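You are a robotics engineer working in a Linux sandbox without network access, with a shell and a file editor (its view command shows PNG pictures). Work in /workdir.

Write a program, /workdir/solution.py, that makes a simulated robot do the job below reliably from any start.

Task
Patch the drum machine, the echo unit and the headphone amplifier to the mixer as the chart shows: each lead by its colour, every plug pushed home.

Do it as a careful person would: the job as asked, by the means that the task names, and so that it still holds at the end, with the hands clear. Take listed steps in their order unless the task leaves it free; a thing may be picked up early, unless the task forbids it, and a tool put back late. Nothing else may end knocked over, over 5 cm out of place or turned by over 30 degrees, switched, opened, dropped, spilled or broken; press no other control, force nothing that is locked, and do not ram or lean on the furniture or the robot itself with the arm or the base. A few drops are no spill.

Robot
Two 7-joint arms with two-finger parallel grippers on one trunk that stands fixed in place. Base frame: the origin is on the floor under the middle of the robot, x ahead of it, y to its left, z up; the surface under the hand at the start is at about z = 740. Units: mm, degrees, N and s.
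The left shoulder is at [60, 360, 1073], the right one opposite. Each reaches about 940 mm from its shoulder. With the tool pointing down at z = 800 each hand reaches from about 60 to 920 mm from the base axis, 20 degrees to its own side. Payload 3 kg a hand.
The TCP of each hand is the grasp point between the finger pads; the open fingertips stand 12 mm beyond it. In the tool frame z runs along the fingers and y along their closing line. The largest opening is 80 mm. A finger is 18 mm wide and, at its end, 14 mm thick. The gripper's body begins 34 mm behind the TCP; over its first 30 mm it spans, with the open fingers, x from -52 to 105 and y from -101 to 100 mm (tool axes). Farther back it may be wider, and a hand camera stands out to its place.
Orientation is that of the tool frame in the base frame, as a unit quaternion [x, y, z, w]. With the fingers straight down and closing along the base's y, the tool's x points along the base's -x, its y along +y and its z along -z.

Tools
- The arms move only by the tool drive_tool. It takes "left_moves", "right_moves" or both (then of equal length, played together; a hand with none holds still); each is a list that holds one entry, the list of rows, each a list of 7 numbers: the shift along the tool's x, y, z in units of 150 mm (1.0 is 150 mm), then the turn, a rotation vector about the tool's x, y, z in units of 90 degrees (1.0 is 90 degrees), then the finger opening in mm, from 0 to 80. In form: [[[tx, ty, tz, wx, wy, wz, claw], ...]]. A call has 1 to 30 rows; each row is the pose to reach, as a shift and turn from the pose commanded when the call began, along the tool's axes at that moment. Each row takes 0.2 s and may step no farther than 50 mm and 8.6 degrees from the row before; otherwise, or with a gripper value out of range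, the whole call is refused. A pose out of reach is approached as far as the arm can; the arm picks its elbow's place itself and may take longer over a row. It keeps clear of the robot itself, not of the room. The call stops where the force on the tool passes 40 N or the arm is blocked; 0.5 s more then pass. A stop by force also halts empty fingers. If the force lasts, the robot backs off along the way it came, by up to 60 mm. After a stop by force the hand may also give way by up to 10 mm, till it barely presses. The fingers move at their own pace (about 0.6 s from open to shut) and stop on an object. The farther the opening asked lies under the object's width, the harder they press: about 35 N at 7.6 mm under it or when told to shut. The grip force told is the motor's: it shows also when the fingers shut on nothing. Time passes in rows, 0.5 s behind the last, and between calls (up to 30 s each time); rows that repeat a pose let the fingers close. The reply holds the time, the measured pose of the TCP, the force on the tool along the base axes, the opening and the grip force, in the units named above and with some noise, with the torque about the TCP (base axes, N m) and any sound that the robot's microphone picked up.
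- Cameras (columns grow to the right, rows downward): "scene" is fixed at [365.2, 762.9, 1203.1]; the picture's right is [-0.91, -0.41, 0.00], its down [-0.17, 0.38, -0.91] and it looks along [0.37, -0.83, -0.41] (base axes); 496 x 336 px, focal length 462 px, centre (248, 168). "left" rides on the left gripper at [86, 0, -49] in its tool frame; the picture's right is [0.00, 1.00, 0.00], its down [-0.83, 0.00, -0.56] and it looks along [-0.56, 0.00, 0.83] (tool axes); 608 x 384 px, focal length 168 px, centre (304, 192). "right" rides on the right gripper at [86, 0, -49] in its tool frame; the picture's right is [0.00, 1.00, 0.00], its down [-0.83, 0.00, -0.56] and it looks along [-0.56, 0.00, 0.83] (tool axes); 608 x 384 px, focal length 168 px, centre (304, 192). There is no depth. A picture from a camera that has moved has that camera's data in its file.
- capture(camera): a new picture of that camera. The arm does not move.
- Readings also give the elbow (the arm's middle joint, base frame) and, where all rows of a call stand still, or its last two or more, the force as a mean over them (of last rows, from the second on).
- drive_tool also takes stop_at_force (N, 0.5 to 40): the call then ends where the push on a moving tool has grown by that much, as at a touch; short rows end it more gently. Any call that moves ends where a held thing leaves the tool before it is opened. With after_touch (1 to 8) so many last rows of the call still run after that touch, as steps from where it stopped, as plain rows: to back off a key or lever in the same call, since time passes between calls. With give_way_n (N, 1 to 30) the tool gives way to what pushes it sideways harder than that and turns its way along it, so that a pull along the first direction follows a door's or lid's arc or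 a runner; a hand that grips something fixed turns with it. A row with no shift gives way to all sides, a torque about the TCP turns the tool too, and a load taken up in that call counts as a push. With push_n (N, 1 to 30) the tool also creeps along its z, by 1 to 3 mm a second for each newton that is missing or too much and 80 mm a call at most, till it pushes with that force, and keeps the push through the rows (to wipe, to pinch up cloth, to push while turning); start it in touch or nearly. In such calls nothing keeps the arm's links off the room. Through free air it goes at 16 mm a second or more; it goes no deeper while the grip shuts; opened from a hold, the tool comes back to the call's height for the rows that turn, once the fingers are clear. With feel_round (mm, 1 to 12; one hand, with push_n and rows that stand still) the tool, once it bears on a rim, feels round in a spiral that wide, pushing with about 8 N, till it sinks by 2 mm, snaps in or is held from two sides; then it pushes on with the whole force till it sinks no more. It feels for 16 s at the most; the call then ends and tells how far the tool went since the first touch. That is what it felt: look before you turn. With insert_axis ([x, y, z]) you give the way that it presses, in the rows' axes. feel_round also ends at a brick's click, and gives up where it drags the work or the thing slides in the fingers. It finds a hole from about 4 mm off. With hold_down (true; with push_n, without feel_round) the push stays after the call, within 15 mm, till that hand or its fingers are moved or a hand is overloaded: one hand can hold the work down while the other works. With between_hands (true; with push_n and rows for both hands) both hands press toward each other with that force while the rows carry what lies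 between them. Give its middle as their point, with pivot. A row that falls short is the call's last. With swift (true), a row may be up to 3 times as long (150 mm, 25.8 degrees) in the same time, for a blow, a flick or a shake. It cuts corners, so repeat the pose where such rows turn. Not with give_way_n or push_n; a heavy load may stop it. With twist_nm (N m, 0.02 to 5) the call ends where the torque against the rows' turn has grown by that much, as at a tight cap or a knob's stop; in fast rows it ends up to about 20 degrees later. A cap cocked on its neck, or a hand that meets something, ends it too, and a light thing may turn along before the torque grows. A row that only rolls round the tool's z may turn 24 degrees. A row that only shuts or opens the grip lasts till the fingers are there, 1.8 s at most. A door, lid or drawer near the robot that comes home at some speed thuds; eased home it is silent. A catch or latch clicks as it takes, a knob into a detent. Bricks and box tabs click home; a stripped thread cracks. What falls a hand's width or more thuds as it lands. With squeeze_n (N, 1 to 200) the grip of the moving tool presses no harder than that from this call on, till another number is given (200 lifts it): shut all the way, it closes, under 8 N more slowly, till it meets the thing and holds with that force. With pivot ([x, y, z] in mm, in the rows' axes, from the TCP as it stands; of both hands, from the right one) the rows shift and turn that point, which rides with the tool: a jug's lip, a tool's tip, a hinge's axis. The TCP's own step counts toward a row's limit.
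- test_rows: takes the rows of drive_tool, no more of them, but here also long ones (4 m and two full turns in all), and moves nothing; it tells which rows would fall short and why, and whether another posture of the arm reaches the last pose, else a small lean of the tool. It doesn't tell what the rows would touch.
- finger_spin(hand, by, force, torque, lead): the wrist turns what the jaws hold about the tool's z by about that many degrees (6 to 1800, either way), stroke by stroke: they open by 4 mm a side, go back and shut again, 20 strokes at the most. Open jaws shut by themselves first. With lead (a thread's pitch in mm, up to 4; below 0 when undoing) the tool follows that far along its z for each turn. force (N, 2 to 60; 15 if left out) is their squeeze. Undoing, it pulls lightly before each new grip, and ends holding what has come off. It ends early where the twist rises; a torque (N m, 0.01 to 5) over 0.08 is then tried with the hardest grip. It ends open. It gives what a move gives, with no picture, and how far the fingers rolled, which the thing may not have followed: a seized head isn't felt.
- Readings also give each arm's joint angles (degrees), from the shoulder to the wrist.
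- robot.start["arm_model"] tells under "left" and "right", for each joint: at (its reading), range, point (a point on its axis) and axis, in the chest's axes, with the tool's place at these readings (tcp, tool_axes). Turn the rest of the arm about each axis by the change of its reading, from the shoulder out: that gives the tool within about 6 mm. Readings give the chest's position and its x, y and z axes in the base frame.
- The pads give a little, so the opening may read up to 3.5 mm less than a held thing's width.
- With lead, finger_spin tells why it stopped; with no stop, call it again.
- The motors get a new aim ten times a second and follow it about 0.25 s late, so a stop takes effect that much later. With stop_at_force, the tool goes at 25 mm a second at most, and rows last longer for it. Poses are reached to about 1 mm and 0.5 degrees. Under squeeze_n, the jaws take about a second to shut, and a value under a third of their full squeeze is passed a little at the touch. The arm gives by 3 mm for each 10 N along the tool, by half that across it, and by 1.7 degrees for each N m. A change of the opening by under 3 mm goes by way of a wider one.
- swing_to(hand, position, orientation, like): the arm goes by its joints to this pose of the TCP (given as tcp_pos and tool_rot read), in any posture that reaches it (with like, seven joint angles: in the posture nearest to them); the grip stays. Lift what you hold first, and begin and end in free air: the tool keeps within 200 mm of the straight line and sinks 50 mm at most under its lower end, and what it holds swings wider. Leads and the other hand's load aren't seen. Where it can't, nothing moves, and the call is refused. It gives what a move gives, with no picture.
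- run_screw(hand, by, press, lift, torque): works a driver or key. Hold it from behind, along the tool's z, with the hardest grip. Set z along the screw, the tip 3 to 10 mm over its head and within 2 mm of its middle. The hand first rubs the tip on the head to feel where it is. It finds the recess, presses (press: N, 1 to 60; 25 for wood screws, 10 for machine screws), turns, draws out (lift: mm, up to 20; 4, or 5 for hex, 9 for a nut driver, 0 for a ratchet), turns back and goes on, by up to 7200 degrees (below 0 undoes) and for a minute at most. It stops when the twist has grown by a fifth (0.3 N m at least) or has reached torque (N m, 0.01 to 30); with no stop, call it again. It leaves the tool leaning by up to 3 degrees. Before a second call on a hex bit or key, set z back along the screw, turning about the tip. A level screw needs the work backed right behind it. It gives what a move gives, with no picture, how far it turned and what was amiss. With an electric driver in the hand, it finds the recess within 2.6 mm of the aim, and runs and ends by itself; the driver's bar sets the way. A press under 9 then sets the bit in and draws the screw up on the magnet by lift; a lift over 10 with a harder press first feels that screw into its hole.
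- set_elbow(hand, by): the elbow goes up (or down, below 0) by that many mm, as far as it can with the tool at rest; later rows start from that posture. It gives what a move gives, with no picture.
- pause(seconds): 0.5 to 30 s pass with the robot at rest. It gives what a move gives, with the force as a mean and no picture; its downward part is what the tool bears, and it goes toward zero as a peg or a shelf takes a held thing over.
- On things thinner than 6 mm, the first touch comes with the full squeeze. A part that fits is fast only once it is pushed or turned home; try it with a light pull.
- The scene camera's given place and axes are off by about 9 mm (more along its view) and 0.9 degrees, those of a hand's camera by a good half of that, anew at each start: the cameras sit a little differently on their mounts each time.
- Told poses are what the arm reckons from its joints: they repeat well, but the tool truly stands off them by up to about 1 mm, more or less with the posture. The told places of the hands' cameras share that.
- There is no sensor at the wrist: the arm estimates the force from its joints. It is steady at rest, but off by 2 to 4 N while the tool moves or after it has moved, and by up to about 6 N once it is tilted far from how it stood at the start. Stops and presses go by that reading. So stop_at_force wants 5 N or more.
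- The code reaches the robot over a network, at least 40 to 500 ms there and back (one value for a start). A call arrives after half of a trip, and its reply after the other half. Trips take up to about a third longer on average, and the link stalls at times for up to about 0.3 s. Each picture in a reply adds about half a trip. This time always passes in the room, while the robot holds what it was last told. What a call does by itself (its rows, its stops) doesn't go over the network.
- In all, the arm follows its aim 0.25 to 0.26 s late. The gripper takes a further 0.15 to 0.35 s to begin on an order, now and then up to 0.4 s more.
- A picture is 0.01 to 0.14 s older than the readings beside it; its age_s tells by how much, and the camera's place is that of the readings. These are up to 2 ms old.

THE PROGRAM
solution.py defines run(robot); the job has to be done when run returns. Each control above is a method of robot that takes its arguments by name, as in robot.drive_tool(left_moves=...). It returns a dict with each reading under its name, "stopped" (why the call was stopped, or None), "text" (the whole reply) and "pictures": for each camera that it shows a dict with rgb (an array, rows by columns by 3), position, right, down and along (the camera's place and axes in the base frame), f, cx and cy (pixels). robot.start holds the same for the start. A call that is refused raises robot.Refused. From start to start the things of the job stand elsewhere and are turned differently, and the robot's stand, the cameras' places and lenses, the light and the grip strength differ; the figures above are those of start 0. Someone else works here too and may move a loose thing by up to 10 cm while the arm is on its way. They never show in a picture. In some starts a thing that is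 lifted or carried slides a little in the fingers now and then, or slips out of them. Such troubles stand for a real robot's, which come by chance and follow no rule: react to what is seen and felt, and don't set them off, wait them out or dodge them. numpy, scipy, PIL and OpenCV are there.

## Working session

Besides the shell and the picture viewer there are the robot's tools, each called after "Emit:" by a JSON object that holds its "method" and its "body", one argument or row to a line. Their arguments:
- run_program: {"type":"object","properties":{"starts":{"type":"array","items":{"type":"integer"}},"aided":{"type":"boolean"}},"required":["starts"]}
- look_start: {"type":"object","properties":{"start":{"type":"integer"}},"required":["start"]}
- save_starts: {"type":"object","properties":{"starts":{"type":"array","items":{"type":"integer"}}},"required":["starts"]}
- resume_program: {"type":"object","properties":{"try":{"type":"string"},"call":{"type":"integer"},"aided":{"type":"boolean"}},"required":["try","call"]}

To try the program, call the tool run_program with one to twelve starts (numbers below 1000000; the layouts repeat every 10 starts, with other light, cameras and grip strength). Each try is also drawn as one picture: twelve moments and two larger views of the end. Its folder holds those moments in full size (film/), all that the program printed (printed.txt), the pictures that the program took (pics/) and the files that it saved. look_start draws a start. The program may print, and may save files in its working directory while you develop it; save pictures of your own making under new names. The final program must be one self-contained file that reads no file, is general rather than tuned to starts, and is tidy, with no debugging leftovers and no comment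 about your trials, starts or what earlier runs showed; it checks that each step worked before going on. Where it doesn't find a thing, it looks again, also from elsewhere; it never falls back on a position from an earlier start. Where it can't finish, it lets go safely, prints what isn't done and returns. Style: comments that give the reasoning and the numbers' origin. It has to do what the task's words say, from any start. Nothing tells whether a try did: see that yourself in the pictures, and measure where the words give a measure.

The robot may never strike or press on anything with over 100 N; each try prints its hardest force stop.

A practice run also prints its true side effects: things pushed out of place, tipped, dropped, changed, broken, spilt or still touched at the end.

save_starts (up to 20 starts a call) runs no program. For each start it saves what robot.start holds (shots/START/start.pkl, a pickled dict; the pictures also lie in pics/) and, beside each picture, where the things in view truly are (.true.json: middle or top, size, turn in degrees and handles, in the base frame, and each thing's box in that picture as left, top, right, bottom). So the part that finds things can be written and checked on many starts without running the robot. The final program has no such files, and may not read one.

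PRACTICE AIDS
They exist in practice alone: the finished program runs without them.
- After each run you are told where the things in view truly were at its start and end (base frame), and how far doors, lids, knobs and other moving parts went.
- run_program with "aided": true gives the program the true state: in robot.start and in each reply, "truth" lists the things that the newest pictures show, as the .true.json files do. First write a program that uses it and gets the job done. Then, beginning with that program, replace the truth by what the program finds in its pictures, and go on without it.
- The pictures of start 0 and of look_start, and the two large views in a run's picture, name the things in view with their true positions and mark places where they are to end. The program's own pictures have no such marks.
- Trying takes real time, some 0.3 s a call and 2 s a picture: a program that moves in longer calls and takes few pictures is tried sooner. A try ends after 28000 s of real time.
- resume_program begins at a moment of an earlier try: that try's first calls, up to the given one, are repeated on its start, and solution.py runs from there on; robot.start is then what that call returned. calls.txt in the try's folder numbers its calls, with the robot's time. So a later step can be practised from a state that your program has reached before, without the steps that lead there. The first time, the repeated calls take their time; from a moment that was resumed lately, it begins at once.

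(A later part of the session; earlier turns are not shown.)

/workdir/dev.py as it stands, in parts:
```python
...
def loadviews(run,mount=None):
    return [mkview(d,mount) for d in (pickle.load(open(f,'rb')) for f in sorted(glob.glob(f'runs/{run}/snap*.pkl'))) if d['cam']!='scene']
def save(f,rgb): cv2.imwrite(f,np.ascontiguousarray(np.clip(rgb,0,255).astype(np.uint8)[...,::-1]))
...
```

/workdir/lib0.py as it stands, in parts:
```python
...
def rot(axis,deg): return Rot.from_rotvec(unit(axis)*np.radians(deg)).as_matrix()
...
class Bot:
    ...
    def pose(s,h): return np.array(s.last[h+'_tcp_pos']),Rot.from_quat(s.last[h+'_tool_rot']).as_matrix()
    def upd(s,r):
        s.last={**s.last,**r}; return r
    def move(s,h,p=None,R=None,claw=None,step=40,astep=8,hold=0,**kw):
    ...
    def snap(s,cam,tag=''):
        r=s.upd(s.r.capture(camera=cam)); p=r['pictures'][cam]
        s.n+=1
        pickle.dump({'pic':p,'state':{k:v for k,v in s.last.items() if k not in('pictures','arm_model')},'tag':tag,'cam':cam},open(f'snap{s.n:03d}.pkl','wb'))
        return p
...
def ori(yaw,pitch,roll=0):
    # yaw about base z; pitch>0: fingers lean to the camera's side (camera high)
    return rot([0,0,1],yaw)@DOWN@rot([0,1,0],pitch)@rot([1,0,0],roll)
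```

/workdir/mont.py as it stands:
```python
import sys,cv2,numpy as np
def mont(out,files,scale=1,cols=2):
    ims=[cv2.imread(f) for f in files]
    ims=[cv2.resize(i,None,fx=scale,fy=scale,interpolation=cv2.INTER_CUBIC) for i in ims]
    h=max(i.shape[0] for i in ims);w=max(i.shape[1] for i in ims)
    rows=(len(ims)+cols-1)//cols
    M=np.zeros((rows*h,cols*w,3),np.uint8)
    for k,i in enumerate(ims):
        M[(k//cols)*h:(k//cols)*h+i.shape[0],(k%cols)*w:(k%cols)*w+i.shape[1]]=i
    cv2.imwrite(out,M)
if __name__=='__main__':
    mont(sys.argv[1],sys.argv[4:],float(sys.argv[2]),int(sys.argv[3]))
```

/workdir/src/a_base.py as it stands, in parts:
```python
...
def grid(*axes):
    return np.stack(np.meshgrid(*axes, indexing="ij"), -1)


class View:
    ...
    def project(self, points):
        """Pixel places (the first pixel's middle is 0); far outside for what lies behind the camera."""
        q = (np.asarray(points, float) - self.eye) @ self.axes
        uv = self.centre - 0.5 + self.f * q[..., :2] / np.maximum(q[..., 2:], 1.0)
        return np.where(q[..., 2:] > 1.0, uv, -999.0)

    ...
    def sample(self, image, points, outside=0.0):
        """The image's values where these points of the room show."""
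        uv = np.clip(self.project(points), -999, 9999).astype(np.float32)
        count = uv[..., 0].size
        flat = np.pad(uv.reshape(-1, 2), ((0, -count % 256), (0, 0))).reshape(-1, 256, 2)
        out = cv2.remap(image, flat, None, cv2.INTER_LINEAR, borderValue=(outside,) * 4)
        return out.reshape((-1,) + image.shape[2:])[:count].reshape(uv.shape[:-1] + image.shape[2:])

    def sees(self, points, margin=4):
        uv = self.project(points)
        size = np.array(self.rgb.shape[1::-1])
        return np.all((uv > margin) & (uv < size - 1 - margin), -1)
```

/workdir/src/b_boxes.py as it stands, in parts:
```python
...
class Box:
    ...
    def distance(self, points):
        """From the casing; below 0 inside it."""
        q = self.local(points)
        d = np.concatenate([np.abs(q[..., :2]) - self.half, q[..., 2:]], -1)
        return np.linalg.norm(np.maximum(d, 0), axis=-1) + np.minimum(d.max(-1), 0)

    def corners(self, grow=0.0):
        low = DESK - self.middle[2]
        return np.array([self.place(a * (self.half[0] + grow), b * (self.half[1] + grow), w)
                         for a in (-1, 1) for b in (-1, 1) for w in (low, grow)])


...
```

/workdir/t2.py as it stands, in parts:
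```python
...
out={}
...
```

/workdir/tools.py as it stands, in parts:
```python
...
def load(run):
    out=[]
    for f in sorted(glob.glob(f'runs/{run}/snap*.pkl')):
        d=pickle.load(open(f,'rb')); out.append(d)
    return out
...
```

```bash
cd /workdir && cat src/b_boxes.py && cat dev.py && cat lib0.py && cat t2.py && cat kin.py
```

```text
# ---------------------------------------------------------------- the four boxes

# Panels as measured in rectified pictures, from the panel's middle: u toward the back, v to the left.
# tint is the panel's colour as a share of the colour of its jacks' collars.
BOX_DEPTH = 136.0
PANELS = {
    "drum machine": dict(width=166.0, height=45.0, tint=(1.10, 1.10, 0.95), jacks={
        "KICK": (44.7, -16.3), "HAT": (44.7, -58.3), "SNARE": (2.3, -16.3), "TOM": (2.3, -58.3)}),
    "mixer": dict(width=238.0, height=50.5, tint=(0.50, 0.53, 0.58), jacks={
        "CH 1": (45.0, 97.0), "CH 3": (45.0, 52.0), "SEND": (45.0, -43.5), "LEFT": (45.0, -91.7),
        "CH 2": (2.0, 97.0), "CH 4": (2.0, 52.0), "RETURN": (2.0, -43.5), "RIGHT": (2.0, -91.7)}),
    "echo unit": dict(width=78.0, height=45.0, tint=(0.22, 0.66, 0.63), jacks={
        "IN": (45.0, 0.0), "OUT": (2.0, 0.0)}),
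    "headphone amp": dict(width=86.0, height=45.0, tint=(0.22, 0.22, 0.23), jacks={
        "LEFT": (45.0, 0.0), "RIGHT": (2.0, 0.0)}),
}
ROW_GAP = 43.0


class Box:
    def __init__(self, name, middle, yaw):
        self.name, self.middle, self.yaw = name, np.array(middle, float), yaw
        self.panel = PANELS[name]
        self.half = np.array([BOX_DEPTH, self.panel["width"]]) / 2

    def place(self, u, v, w=0.0):
        """A point of the panel's frame in the room."""
        return self.middle + turn(UP, self.yaw) @ [u, v, w]

    def local(self, points):
        return (np.asarray(points, float) - self.middle) @ turn(UP, self.yaw)

    def jack(self, label):
        return self.place(*self.panel["jacks"][label])

    def distance(self, points):
        """From the casing; below 0 inside it."""
        q = self.local(points)
        d = np.concatenate([np.abs(q[..., :2]) - self.half, q[..., 2:]], -1)
        return np.linalg.norm(np.maximum(d, 0), axis=-1) + np.minimum(d.max(-1), 0)

    def corners(self, grow=0.0):
        low = DESK - self.middle[2]
        return np.array([self.place(a * (self.half[0] + grow), b * (self.half[1] + grow), w)
                         for a in (-1, 1) for b in (-1, 1) for w in (low, grow)])


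def grey(view):
    if "grey" not in view.cache:
        view.cache["grey"] = view.rgb.mean(2)
    return view.cache["grey"]


def jack_likeness(top_view, step):
    """A jack is a dark 5 mm hole in an evenly bright 14 mm collar; lettering is not even all round."""
    smooth = cv2.GaussianBlur(top_view, (0, 0), 0.7 / step)
    around = [ndimage.shift(smooth, 4.7 / step * heading(a)[:2], order=1, mode="nearest") for a in range(0, 360, 30)]
    low, high = np.min(around, 0), np.max(around, 0)
    return (low - smooth - 0.5 * (high - low)) / (high + 20.0)


def find_jacks(view, z, middle, reach, step=1.0):
    """Jacks on the level z within reach (x, y) of middle."""
    points = grid(np.arange(-reach[0], reach[0], step), np.arange(-reach[1], reach[1], step), [0.0])[:, :, 0]
    points = points + [middle[0], middle[1], z]
    score = jack_likeness(view.sample(grey(view), points), step)
    return points[(score > 0.04) & (score == ndimage.maximum_filter(score, int(9 / step)))]


def centre_jack(view, guess, reach=5.0):
    """The hole's middle on the level of guess, to a tenth of a millimetre or two, or None."""
    step = 0.25
    span = np.arange(-reach - 5, reach + 5.01, step)
    points = grid(span, span, [0.0])[:, :, 0] + guess
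    if not view.sees(points[::len(span) - 1, ::len(span) - 1]).all():
        return None
    radius = np.linalg.norm(grid(*[np.arange(-5, 5.01, step)] * 2), axis=-1)
    pattern = cv2.GaussianBlur((radius > 2.3).astype(np.float32), (0, 0), 0.8 / step)
    match = cv2.matchTemplate(view.sample(grey(view), points), pattern, cv2.TM_CCOEFF_NORMED,
                              mask=(radius <= 5).astype(np.float32))
    match = np.nan_to_num(match, nan=0.0, posinf=0.0, neginf=0.0)
    peak = np.unravel_index(match.argmax(), match.shape)
    if match[peak] < 0.75 or min(peak) == 0 or max(peak) == len(match) - 1:
        return None
    weight = np.maximum(match - 0.93 * match[peak], 0)
    weight[np.linalg.norm(grid(*[np.arange(len(match))] * 2) - peak, axis=-1) > 6] = 0
    return guess + np.append(np.array(ndimage.center_of_mass(weight)) * step - reach, 0.0)


def collar_colour(view, jack):
    return np.median(view.sample(view.rgb, [jack + 4.7 * heading(a) for a in range(0, 360, 45)]), 0)


def panel_name(view, back, front):
    """Which box a column of two jacks belongs to, by the panel's colour beside them."""
    side = np.cross(UP, unit(back - front))
    beside = [j + s * side for j in (back, front) for s in (-14, -11, 11, 14)]
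    tint = np.median(view.sample(view.rgb, beside), 0) / (collar_colour(view, back) + 1)

    def unlike(name):
        d = np.log(tint + 0.05) - np.log(np.array(PANELS[name]["tint"]) + 0.05)
        return abs(d.mean()) + 2 * d.std()
    name = min(PANELS, key=unlike)
    return name if unlike(name) < 0.7 else None


def fit_box(name, found):
    """The panel's pose that puts its jacks on the places found, {label: point}."""
    model = np.array([complex(*PANELS[name]["jacks"][label]) for label in found])
    seen = np.array([complex(*p[:2]) for p in found.values()])
    spin = np.vdot(model - model.mean(), seen - seen.mean())
    middle = seen.mean() - model.mean() * spin / abs(spin)
    return Box(name, [middle.real, middle.imag, np.mean([p[2] for p in found.values()])], np.degrees(np.angle(spin)))


def find_boxes(views):
    """Each column of two jacks proposes a pose for its box; the pose that explains most jacks wins."""
    best = {}
    for view in views:
        jacks = find_jacks(view, DESK + 47, view.eye + [90, 0, 0], (190, 330))
        for back, front in itertools.permutations(jacks, 2):
            d = back - front
            name = abs(np.linalg.norm(d) - ROW_GAP) < 5 and abs(bearing(d)) < 35 and panel_name(view, back, front)
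            if not name:
                continue
            labels = list(PANELS[name]["jacks"])
            for first, second in zip(labels, labels[len(labels) // 2:]):
                found = {first: back, second: front}
                for _ in range(3):
                    box = fit_box(name, found)
                    for label in labels:
                        gaps = np.linalg.norm(jacks - box.jack(label), axis=1)
                        if gaps.min() < 9:
                            found[label] = jacks[gaps.argmin()]
                merit = len(found) - np.linalg.norm(box.middle - view.eye) / 1000
                if len(found) > len(labels) / 2 and merit > best.get(name, (0,))[0]:
                    best[name] = (merit, box)
    return {name: box for name, (_, box) in best.items()}


def calibrate(views, boxes):
    """Fit both cameras' mounting errors and the boxes' poses to the jacks seen from all sides."""
    names = list(boxes)
    x = np.concatenate([np.zeros(12)] + [[*boxes[n].middle, boxes[n].yaw] for n in names])
    # The mounts are off by some 5 mm and half a degree, more along the view.
    spread = np.tile([4.0, 4.0, 8.0, 0.7, 0.7, 0.7], 2)

    def unpack(x):
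        for view in views:
            view.remount(x[:6] if view.hand == "left" else x[6:12])
        return {n: Box(n, p[:3], p[3]) for n, p in zip(names, x[12:].reshape(-1, 4))}

    def misfit(x):
        now = unpack(x)
        jacks = {(n, label): now[n].jack(label) for n in names for label in PANELS[n]["jacks"]}
        pixels = [view.project(jacks[key]) - uv for view, key, uv in sights]
        return np.concatenate(pixels + [0.3 * x[:12] / spread])

    for reach, slack in ((14.0, 3.0), (7.0, 1.0), (3.0, 0.3)):
        now, sights = unpack(x), []
        for view, n in itertools.product(views, names):
            for label in PANELS[n]["jacks"]:
                guess = now[n].jack(label)
                sight = guess - view.eye
                if np.linalg.norm(sight) < 330 and unit(sight)[2] < -0.4:
                    hole = centre_jack(view, guess, reach)
                    if hole is not None:
                        sights.append((view, (n, label), view.project(hole)))
        if len(sights) < 30:
            raise Trouble("too few jacks seen to set up the cameras")
        x = least_squares(misfit, x, loss="cauchy", f_scale=slack, max_nfev=25).x
    error = np.median(np.linalg.norm(misfit(x)[:-12].reshape(-1, 2), axis=1))
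    if error > 0.8:
        raise Trouble("the pictures of the jacks do not agree")
    return {"left": x[:6], "right": x[6:12]}, unpack(x), error, sights
import glob,pickle,time
exec(''.join(open(f).read() for f in sorted(glob.glob('src/*.py'))))
np.set_printoptions(precision=2,suppress=True,linewidth=170)
def mkview(d,mount=None):
    h=d['cam']; s=d['state']
    return View(d['pic'],h,np.array(s[h+'_tcp_pos']),Rotation.from_quat(s[h+'_tool_rot']).as_matrix(),s[h+'_grip_width'],np.zeros(6) if mount is None else mount[h])
def loadviews(run,mount=None):
    return [mkview(d,mount) for d in (pickle.load(open(f,'rb')) for f in sorted(glob.glob(f'runs/{run}/snap*.pkl'))) if d['cam']!='scene']
def save(f,rgb): cv2.imwrite(f,np.ascontiguousarray(np.clip(rgb,0,255).astype(np.uint8)[...,::-1]))
def ortho(v,z,x0,x1,y0,y1,s=1.,im=None):
    return v.sample(v.rgb if im is None else im,grid(np.arange(x1,x0,-s),np.arange(y1,y0,-s),[z])[:,:,0])
import numpy as np, pickle, time
from scipy.spatial.transform import Rotation as Rot
np.set_printoptions(precision=2,suppress=True,linewidth=160)
def unit(v):
    v=np.asarray(v,float); return v/np.linalg.norm(v)
def frame(z,y):
    z=unit(z); y=np.asarray(y,float); y=unit(y-z*(y@z)); return np.column_stack([np.cross(y,z),y,z])
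def rot(axis,deg): return Rot.from_rotvec(unit(axis)*np.radians(deg)).as_matrix()
DOWN=frame([0,0,-1],[0,1,0])
class Bot:
    def __init__(s,robot):
        s.r=robot; s.last=robot.start; s.claw={h:robot.start[h+'_grip_width'] for h in('left','right')}; s.n=0; s.log=[]
        s.claw={h:(80 if v>70 else v) for h,v in s.claw.items()}
    def pose(s,h): return np.array(s.last[h+'_tcp_pos']),Rot.from_quat(s.last[h+'_tool_rot']).as_matrix()
    def upd(s,r):
        s.last={**s.last,**r}; return r
    def move(s,h,p=None,R=None,claw=None,step=40,astep=8,hold=0,**kw):
        if claw is not None: s.claw[h]=claw
        p0,R0=s.pose(h)
        p=p0 if p is None else np.asarray(p,float); R=R0 if R is None else R
        while True:
            p0,R0=s.pose(h)
            d=R0.T@(p-p0); w=Rot.from_matrix(R0.T@R).as_rotvec(degrees=True)
            n=max(1,int(np.ceil(max(np.linalg.norm(d)/step,np.linalg.norm(w)/astep))))
            m=min(n,30-hold)
            rows=[[*(d*k/n/150),*(w*k/n/90),s.claw[h]] for k in range(1,m+1)]
            rows+=[rows[-1]]*hold
            r=s.upd(s.r.drive_tool(**{h+'_moves':[[[float(x) for x in q] for q in rows]]},**kw))
            if m==n or r['stopped']: break
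        e=np.linalg.norm(s.pose(h)[0]-p)
        if r['stopped'] or e>3: print('move',h,p,'stopped',r['stopped'],'err',e,s.pose(h)[0])
        return r
    def snap(s,cam,tag=''):
        r=s.upd(s.r.capture(camera=cam)); p=r['pictures'][cam]
        s.n+=1
        pickle.dump({'pic':p,'state':{k:v for k,v in s.last.items() if k not in('pictures','arm_model')},'tag':tag,'cam':cam},open(f'snap{s.n:03d}.pkl','wb'))
        return p
    def move2(s,targets,step=45,astep=8.3,hold=0,**kw):
        # targets: {hand:(p,R)}
        while True:
            D={};n=1
            for h,(p,R) in targets.items():
                p0,R0=s.pose(h); d=R0.T@(np.asarray(p,float)-p0); w=Rot.from_matrix(R0.T@R).as_rotvec(degrees=True)
                D[h]=(d,w); n=max(n,int(np.ceil(max(np.linalg.norm(d)/step,np.linalg.norm(w)/astep))))
            m=min(n,30-hold); a={}
            for h,(d,w) in D.items():
                rows=[[float(x) for x in (*(d*k/n/150),*(w*k/n/90),s.claw[h])] for k in range(1,m+1)]
                a[h+'_moves']=[rows+[rows[-1]]*hold]
            r=s.upd(s.r.drive_tool(**a,**kw))
            if m==n or r['stopped']: break
        for h,(p,R) in targets.items():
            e=np.linalg.norm(s.pose(h)[0]-p)
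            if r['stopped'] or e>3: print('move2',h,p,'stopped',r['stopped'],'err',e,s.pose(h)[0])
        return r
def ori(yaw,pitch,roll=0):
    # yaw about base z; pitch>0: fingers lean to the camera's side (camera high)
    return rot([0,0,1],yaw)@DOWN@rot([0,1,0],pitch)@rot([1,0,0],roll)
exec(open('dev.py').read())
out={}
for s in range(10):
    V=loadviews(f'004_start{s}'); t=time.time()
    B=find_boxes([V[2],V[1]])
    if len(B)<4: print(s,'only',list(B)); B=find_boxes(V[:4])
    m,B,e,si=calibrate(V,B)
    print(s,m['left'],m['right'],round(e,2),len(si),round(time.time()-t,1))
    print('   ',[(b.middle.round(1).tolist(),round(float(b.yaw),1)) for b in (B[n] for n in PANELS)])
    out[s]=(m,{n:(b.middle,b.yaw) for n,b in B.items()})
    for v,k,uv in si: out.setdefault(k,[]).append(B[k[0]].local(v.on_level(uv,B[k[0]].middle[2]))[:2])
for k in out:
    if type(k)==tuple: print(k,np.median(out[k],0),np.std(out[k],0))
pickle.dump(out,open('cal.pkl','wb'))
import numpy as np,pickle
from scipy.spatial.transform import Rotation as Rot
from lib0 import *
st=pickle.load(open('shots/0/start.pkl','rb'))
def rodr(a,t):
    K=np.array([[0,-a[2],a[1]],[a[2],0,-a[0]],[-a[1],a[0],0]]); return np.eye(3)+np.sin(t)*K+(1-np.cos(t))*K@K
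class Arm:
    def __init__(s,st,h):
        m=st['arm_model'][h]; c=np.array(st['chest position']); s.q0=np.radians(m['at']); s.lim=np.radians(m['range'])
        s.P=np.array(m['point'])+c; s.A=np.array([unit(a) for a in m['axis']]); s.t=np.array(m['tcp'])+c; s.R=np.array(m['tool_axes']).T
    def fk(s,q):
        R=np.eye(3);t=np.zeros(3);P=[];A=[]
        for i in range(7):
            p=R@s.P[i]+t;a=R@s.A[i];P.append(p);A.append(a)
            Q=rodr(a,q[i]-s.q0[i]);R=Q@R;t=Q@(t-p)+p
        return R@s.t+t,R@s.R,np.array(P),np.array(A)
if __name__=='__main__':
    for h in('left','right'):
        a=Arm(st,h); p,R,P,A=a.fk(np.zeros(7)); print(h,p,R,P,A,sep='\n')
    print(ori(0,0,-80))
```

```bash
cd /workdir && sed -i 's/(44.7, -16.3)/(45.0, -16.3)/; s/(44.7, -58.3)/(45.0, -58.3)/; s/(2.3, -16.3)/(2.0, -16.3)/; s/(2.3, -58.3)/(2.0, -58.3)/; s/, 97.0)/, 96.8)/g; s/, 52.0)/, 51.8)/g; s/-91.7)/-91.5)/g' src/b_boxes.py && python t2.py | tail -40 && cat > t3.py <<'E'
exec(open('dev.py').read())
cal=pickle.load(open('cal.pkl','rb'))
for s in range(10):
    V=loadviews(f'004_start{s}',cal[s][0])
    # composite from views looking from behind the boxes
    P=grid(np.arange(960,560,-0.75),np.arange(480,-640,-0.75),[743.])[:,:,0]
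    B=[Box(n,*p) for n,p in cal[s][1].items()]
    best=np.full(P.shape[:2],1e9); out=np.zeros(P.shape,np.float32)
    for i in (4,5,12,13,14,15):
        v=V[i]; d=np.linalg.norm(P-v.eye,axis=-1)+1e6*(~v.sees(P))
        uv=v.project(P)
        d+=500*(uv[...,1]>250)*(abs(uv[...,0]-304)<130)
        im=v.sample(v.rgb,P); m=d<best; out[m]=im[m]; best[m]=d[m]
    save(f'v/o{s}.png',out)
E
python t3.py && python mont.py v/m.png 1 1 v/o0.png v/o1.png v/o2.png
```

```text
0 [-1.71 -1.9   1.63 -0.02 -0.38 -0.4 ] [  1.1    2.42 -10.13  -0.41   0.04   0.08] 0.21 111 3.0
    [([658.7, 135.9, 786.0], -3.9), ([642.3, -102.7, 790.6], -3.4), ([662.4, -287.5, 785.3], -4.4), ([663.2, -398.0, 785.1], -5.4)]
1 [ 3.74  1.34 -2.5   0.5   0.17 -0.73] [ 0.94  3.1   3.17 -0.05  0.83 -0.44] 0.18 112 2.8
    [([648.5, 122.3, 785.5], 1.2), ([639.8, -101.1, 790.1], -0.0), ([646.7, -288.2, 785.3], 1.6), ([651.9, -388.4, 785.3], 5.2)]
2 [ 0.44 -3.05 -0.62  0.2  -0.23 -0.16] [-1.77 -3.64  5.85  0.39 -0.1   0.36] 0.18 108 2.9
    [([653.2, 183.5, 785.7], -8.3), ([643.8, -58.0, 790.2], -2.8), ([652.9, -244.8, 785.2], -3.4), ([651.4, -340.5, 785.3], -1.7)]
3 [-2.07 -7.7   2.43 -0.23  0.   -0.01] [ 5.32 -3.68 -0.84  0.43  0.53  0.31] 0.14 109 2.7
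    [([653.7, 223.0, 785.3], -1.2), ([655.0, -7.3, 790.1], 1.1), ([652.4, -190.1, 785.4], 0.9), ([663.1, -290.5, 785.2], -1.8)]
4 [-5.08  1.28  5.6  -0.14 -0.01 -0.19] [ 5.74  0.17  1.8  -0.43  0.25  0.56] 0.15 109 2.6
    [([665.5, 235.9, 785.3], -2.7), ([642.3, -2.6, 790.2], -4.8), ([633.5, -185.7, 785.3], -0.3), ([647.1, -299.9, 785.0], 0.1)]
5 [  1.72  -3.56 -11.72  -0.03   0.26  -0.05] [ 1.68  1.47  2.35 -0.54 -0.2  -0.22] 0.12 105 2.6
    [([643.6, 93.0, 785.3], -1.9), ([656.1, -147.7, 790.2], -2.4), ([652.4, -336.4, 785.2], -2.2), ([642.4, -432.5, 785.3], -2.7)]
6 [ 0.45  1.49 -6.43 -0.15 -0.14  0.17] [ 2.09 -1.95 -5.3   0.49  0.36 -0.23] 0.28 115 3.1
    [([656.8, 135.8, 784.6], -7.7), ([654.2, -104.3, 789.9], 1.2), ([634.6, -287.0, 784.6], 3.6), ([653.4, -394.1, 784.6], -8.3)]
7 [-2.81  2.97 12.56  0.44 -0.53  0.55] [ 2.01 -4.95 -6.35 -0.2   0.48 -0.3 ] 0.21 104 2.8
    [([645.0, 75.7, 785.2], 3.5), ([640.2, -151.7, 790.5], -0.0), ([640.1, -340.2, 785.6], 0.0), ([637.8, -449.3, 785.5], 3.7)]
8 [-0.43 -2.44 -0.51 -0.58  0.4   0.02] [ 3.94 -1.73 -5.37  0.09  0.17  0.22] 0.16 114 2.6
    [([639.7, 132.7, 785.6], -5.5), ([639.8, -101.5, 790.1], -0.0), ([673.9, -281.9, 785.1], 1.1), ([637.8, -397.0, 785.1], -2.1)]
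9 [-1.12 -2.52  4.82 -0.32 -0.12  0.44] [-2.33  1.3   5.91  0.28  0.01 -0.2 ] 0.2 103 2.9
    [([633.6, 91.0, 784.8], 2.2), ([641.7, -148.1, 790.0], -0.2), ([647.9, -336.4, 785.2], 2.8), ([652.1, -437.3, 785.3], -3.2)]
('mixer', 'CH 2') [ 1.97 96.72] [0.32 0.31]
('drum machine', 'KICK') [ 45.03 -16.29] [0.32 0.44]
('drum machine', 'HAT') [ 45.02 -58.28] [0.34 0.32]
('drum machine', 'SNARE') [  2.01 -16.27] [0.3  0.41]
('drum machine', 'TOM') [  2.   -58.29] [0.19 0.26]
('mixer', 'CH 1') [44.99 96.76] [0.31 0.32]
('mixer', 'CH 3') [45.02 51.69] [0.21 0.31]
('mixer', 'SEND') [ 45.02 -43.43] [0.24 0.23]
('mixer', 'LEFT') [ 45.01 -91.47] [0.17 0.21]
('mixer', 'CH 4') [ 1.98 51.68] [0.21 0.27]
('mixer', 'RETURN') [  1.99 -43.41] [0.25 0.25]
('mixer', 'RIGHT') [  2.   -91.46] [0.16 0.2 ]
('headphone amp', 'LEFT') [45.01  0.01] [0.24 0.29]
('headphone amp', 'RIGHT') [1.99 0.01] [0.23 0.28]
('echo unit', 'IN') [45.    0.01] [0.23 0.31]
('echo unit', 'OUT') [2.   0.01] [0.21 0.18]
```

View /workdir/v/m.png

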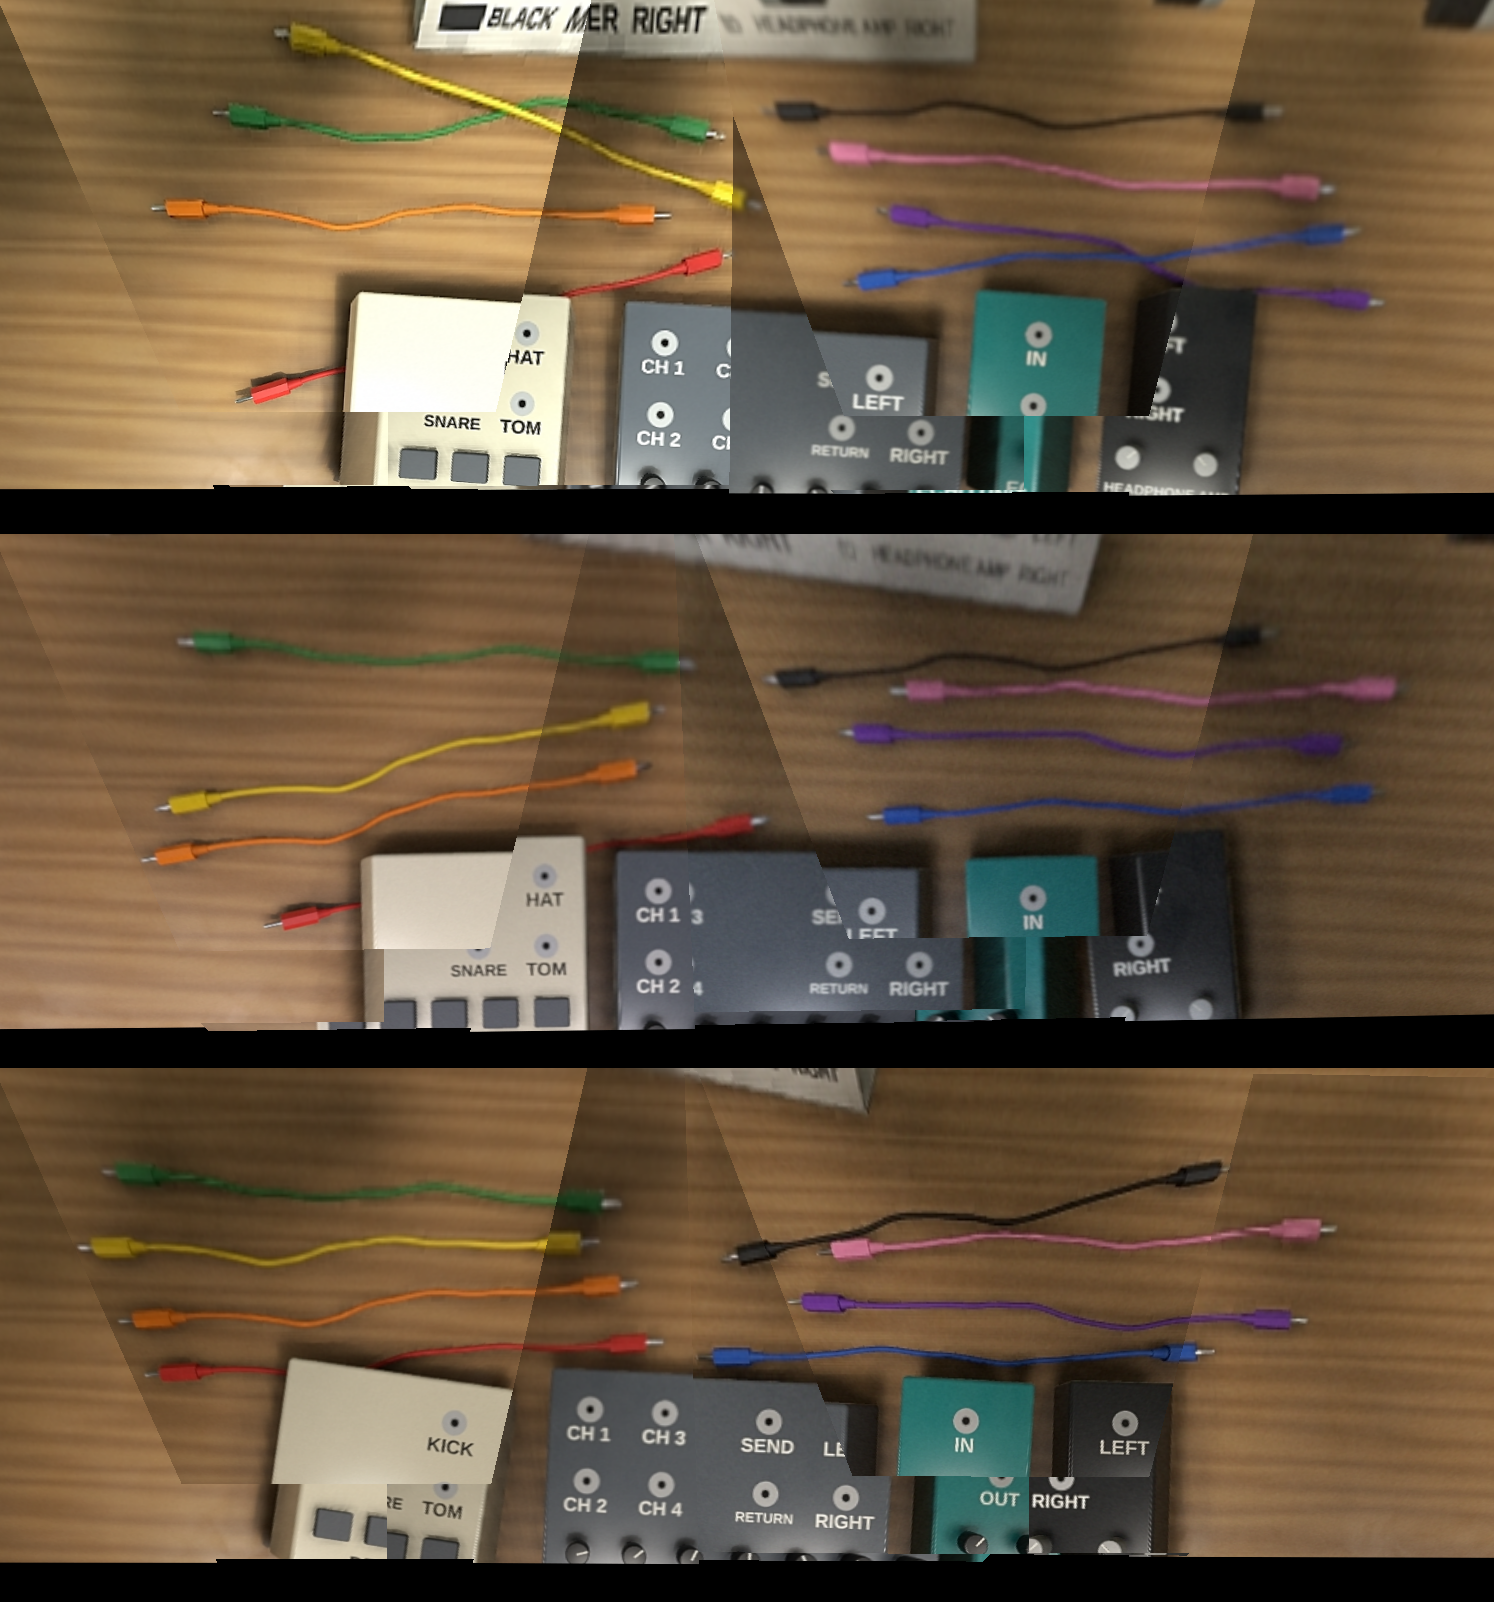

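```bash
cd /workdir && cat > t3.py <<'E'
exec(open('dev.py').read())
cal=pickle.load(open('cal.pkl','rb'))
for s in range(10):
    V=loadviews(f'004_start{s}',cal[s][0])
    P=grid(np.arange(940,640,-0.75),np.arange(480,-640,-0.75),[743.])[:,:,0]
    B=[Box(n,*p) for n,p in cal[s][1].items()]
    best=np.full(P.shape[:2],1e9); out=np.zeros(P.shape,np.float32)
    for i in range(16):
        v=V[i]; d=np.linalg.norm(P-v.eye,axis=-1)+1e6*(~v.sees(P))
        uv=v.project(P)
        d+=500*(uv[...,1]>150)*(abs(uv[...,0]-304)<130)
        occ=np.zeros(v.rgb.shape[:2],np.uint8)
        for b in B:
            c=v.project(b.corners(1))
            if c.min()>-900: cv2.fillConvexPoly(occ,cv2.convexHull(c.astype(np.int32)),1)
        d+=1000*v.sample(occ.astype(np.float32),P)
        im=v.sample(v.rgb,P); m=d<best; out[m]=im[m]; best[m]=d[m]
    for b in B:
        dd=b.distance(P); out[abs(dd)<0.5]=(255,0,255)
    save(f'v/o{s}.png',out)
E
python t3.py && python mont.py v/m.png 0.85 1 v/o0.png v/o2.png v/o3.png v/o4.png v/o5.png;  python mont.py v/m2.png 0.85 1 v/o6.png v/o7.png v/o8.png v/o9.png v/o1.png
```

```text
(no output)
```

View /workdir/v/m.png

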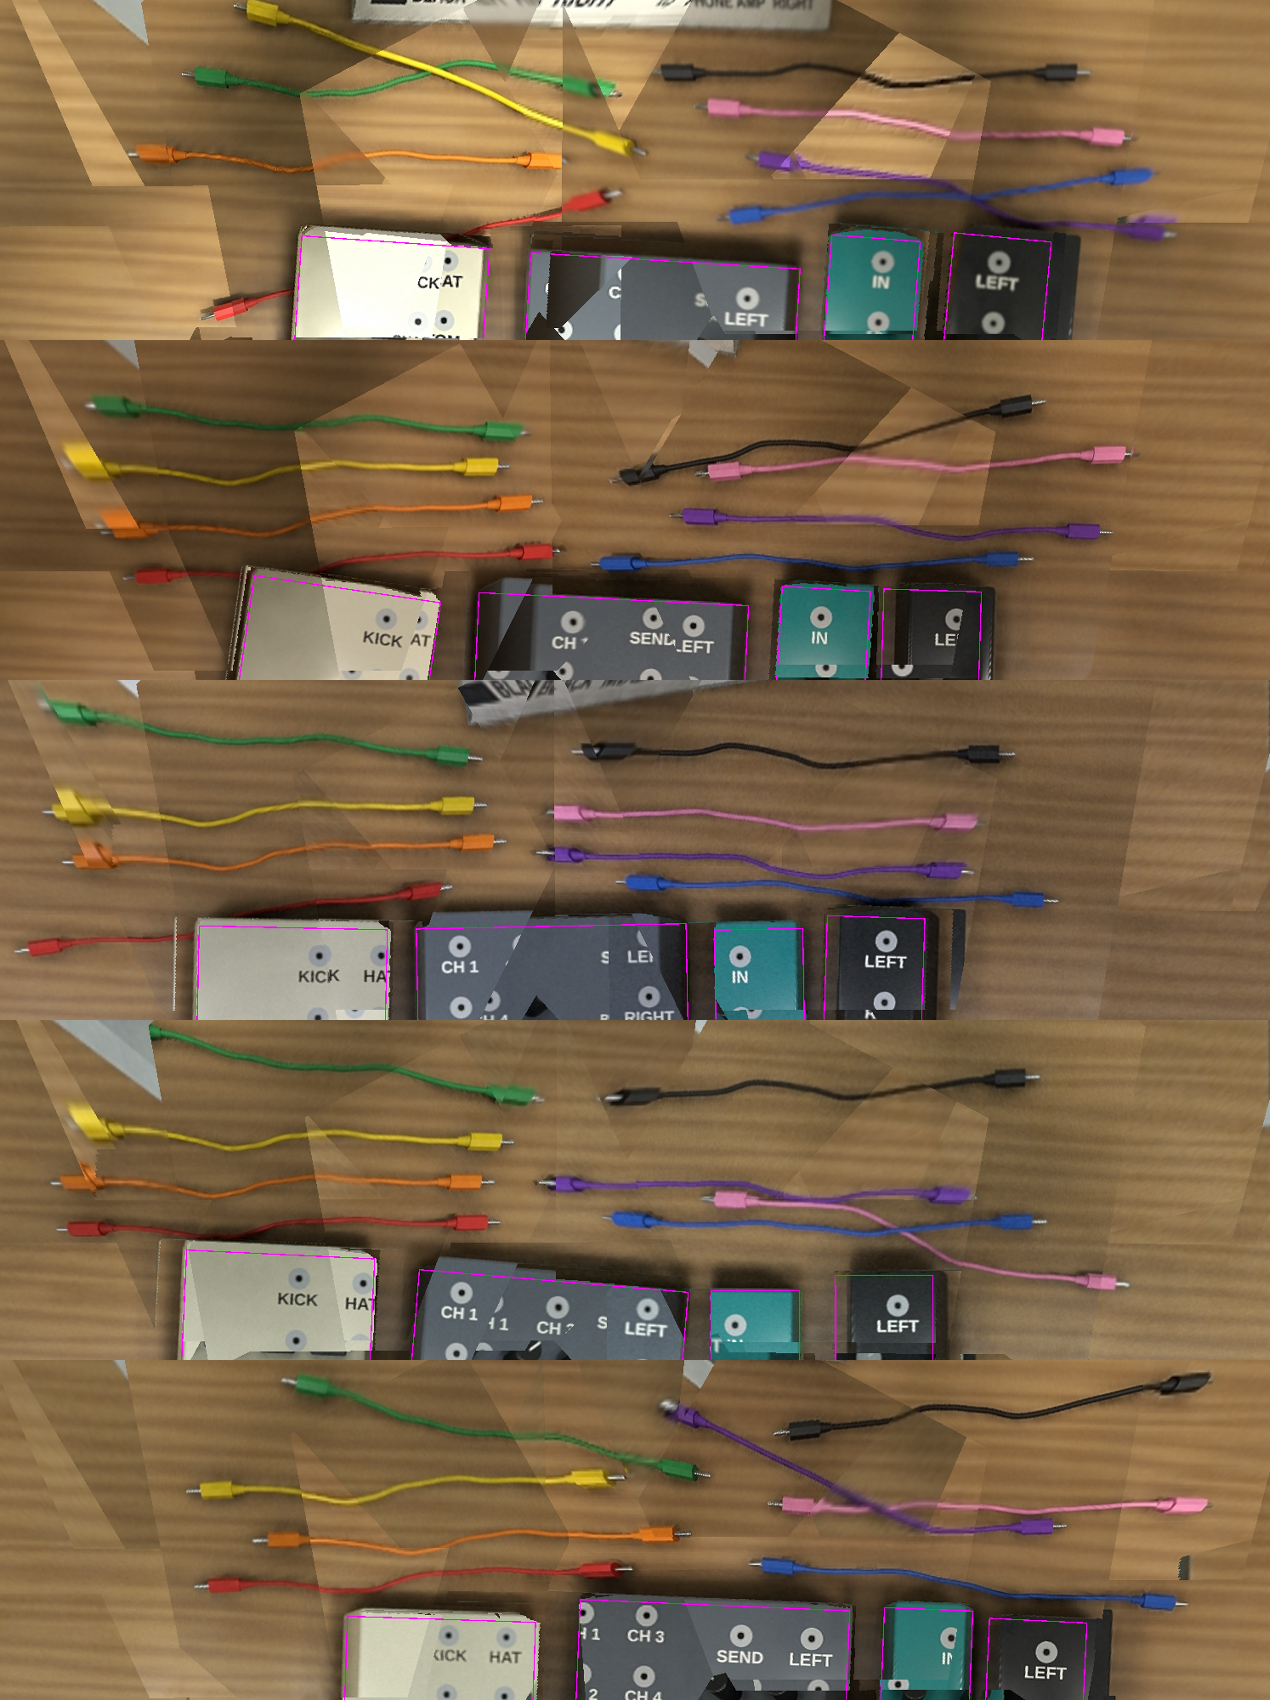

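View /workdir/v/m2.png

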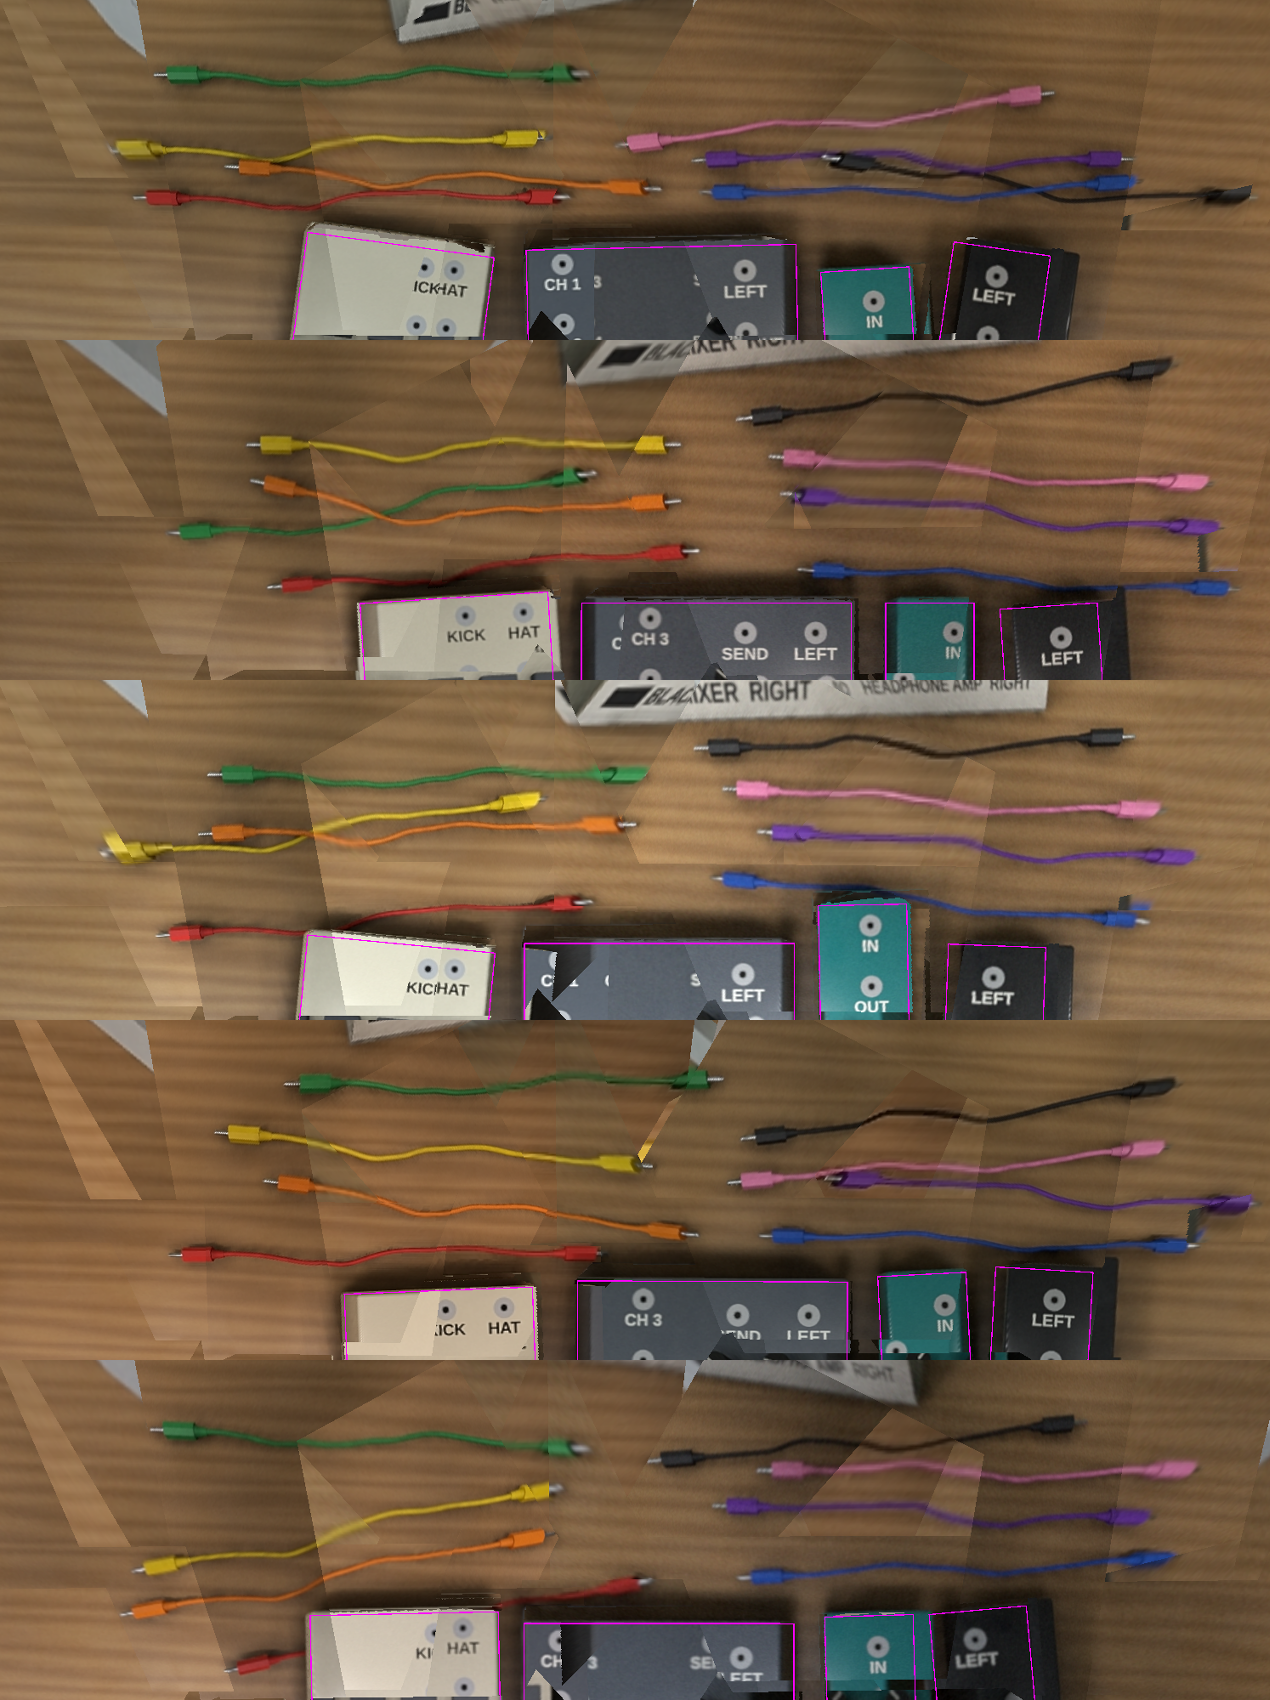

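```bash
cd /workdir
cat lib0.py > solution.py && cat >> solution.py <<'E'
def run(robot):
    b=Bot(robot)
    mid=np.array([658.7,135.9,786.0]); Z=rot([0,0,1],-3.9)
    def pl(u,v,w): return mid+Z@[u,v,w]
    def rep(t):
        r=b.upd(robot.pause(seconds=0.5)); print(t,b.pose('left')[0],r['left_ft_force'],r['left_grip_width'],r['left_gripper_force'])
    b.move('right',[800,0,830],ori(90,10,-15)); 
    R=ori(45-3.9,0)
    b.move('left',pl(68-12,83-12,40),R,claw=70)
    b.move('left',pl(68-12,83-12,-14),R,step=10,hold=2); rep('down'); b.snap('left'); b.snap('scene')
    b.move('left',claw=0,hold=8,squeeze_n=15); rep('shut'); b.snap('left')
    rep('wait')
    p,_=b.pose('left')
    for k in (4,8,12,16):
        b.move('left',p+[0,0,k],R,step=2,hold=2); rep(f'lift{k}')
    b.snap('left'); b.snap('right'); b.snap('scene')
    b.upd(robot.pause(seconds=3)); rep('later')
    b.move('left',p,R,step=2,hold=2); rep('set')
    b.move('left',claw=70,hold=4); b.move('left',p+[0,0,80],R); b.snap('left')
E
```

```text
(no output)
```

Emit:
{"method": "run_program", "body": {
  "starts": [0],
  "aided": true
}}

```text
start 0: the program ran to its end; ended at 38 s after 28 calls; force stops 0; side effects: none; picture: runs/009_start0/film.png
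truly, at the start (base frame, mm): red patch lead middle [716.0, 115.0, 743.0]; red jack plug middle [669.0, 277.0, 747.0], turned 109.0 degrees; red jack plug middle [763.0, -48.0, 746.0], turned -1.0 degrees; orange patch lead middle [800.0, 170.0, 743.0]; orange jack plug middle [803.0, 339.0, 746.0], turned 178.0 degrees; orange jack plug middle [797.0, 1.0, 746.0], turned 0.0 degrees; yellow patch lead middle [871.0, 90.0, 745.0]; yellow jack plug middle [928.0, 249.0, 746.0], turned 165.0 degrees; yellow jack plug middle [811.0, -69.0, 746.0], turned -19.0 degrees; green patch lead middle [870.0, 127.0, 743.0]; green jack plug middle [871.0, 293.0, 746.0], turned -21.0 degrees; green jack plug middle [860.0, -39.0, 746.0], turned -47.0 degrees; blue patch lead middle [767.0, -347.0, 744.0]; blue jack plug middle [749.0, -179.0, 746.0], turned -178.0 degrees; blue jack plug middle [783.0, -515.0, 746.0], turned -6.0 degrees; purple patch lead middle [766.0, -368.0, 743.0]
truly, at the end (base frame, mm): red patch lead middle [716.0, 115.0, 743.0]; red jack plug middle [669.0, 277.0, 746.0], turned 159.0 degrees; red jack plug middle [763.0, -48.0, 746.0], turned 36.0 degrees; orange patch lead middle [800.0, 170.0, 743.0]; orange jack plug middle [803.0, 339.0, 746.0], turned 178.0 degrees; orange jack plug middle [797.0, 1.0, 746.0], turned 0.0 degrees; yellow patch lead middle [871.0, 90.0, 745.0]; yellow jack plug middle [928.0, 249.0, 746.0], turned 165.0 degrees; yellow jack plug middle [811.0, -69.0, 746.0], turned -19.0 degrees; green patch lead middle [870.0, 127.0, 743.0]; green jack plug middle [871.0, 293.0, 746.0], turned -21.0 degrees; green jack plug middle [860.0, -39.0, 746.0], turned -47.0 degrees; blue patch lead middle [767.0, -347.0, 744.0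]; blue jack plug middle [749.0, -179.0, 746.0], turned -178.0 degrees; purple patch lead middle [766.0, -368.0, 743.0]; purple jack plug middle [797.0, -203.0, 746.0], turned -128.0 degrees
move right [800.   0. 830.] stopped None err 98.6272781739413 [757.9 -75.3 877.8]
down [719.8 203.4 770.8] [-1.6, 0.5, 0.1] 69.9 0.0
move left [719.8 203.4 770.8] stopped stopped in row 3 (left hand): the held thing left the tool; the commanded pose is now the measured one err 1.7117242768624676 [721.2 204.3 771.2]
shut [721.1 204.4 771.2] [-0.8, -0.5, 0.9] 0.0 19.6
wait [721.1 204.4 771.2] [-1.0, -0.5, 0.9] 0.0 20.0
lift4 [720.9 204.6 775.1] [-1.5, -1.0, 1.1] 0.0 20.1
lift8 [721.3 204.7 779.2] [-2.2, -0.1, 1.5] 0.0 20.1
lift12 [721.  204.9 783.3] [0.9, 2.0, 2.1] 0.0 20.3
lift16 [721.4 204.  786.9] [0.9, 1.4, 1.6] 0.0 20.0
later [721.4 204.  786.9] [0.9, 1.2, 1.6] 0.0 19.8
set [721.1 204.4 772.1] [1.6, 2.3, 1.3] 0.0 20.1
```

```bash
cd /workdir && ls runs/009_start0/pics; python mont.py v/m.png 1 3 runs/009_start0/pics/*.png
```

```text
000_left.json
000_left.png
000_right.json
000_right.png
000_scene.json
000_scene.png
006_left.json
006_left.png
007_scene.json
007_scene.png
011_left.json
011_left.png
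023_left.json
023_left.png
024_right.json
024_right.png
025_scene.json
025_scene.png
033_left.json
033_left.png
```

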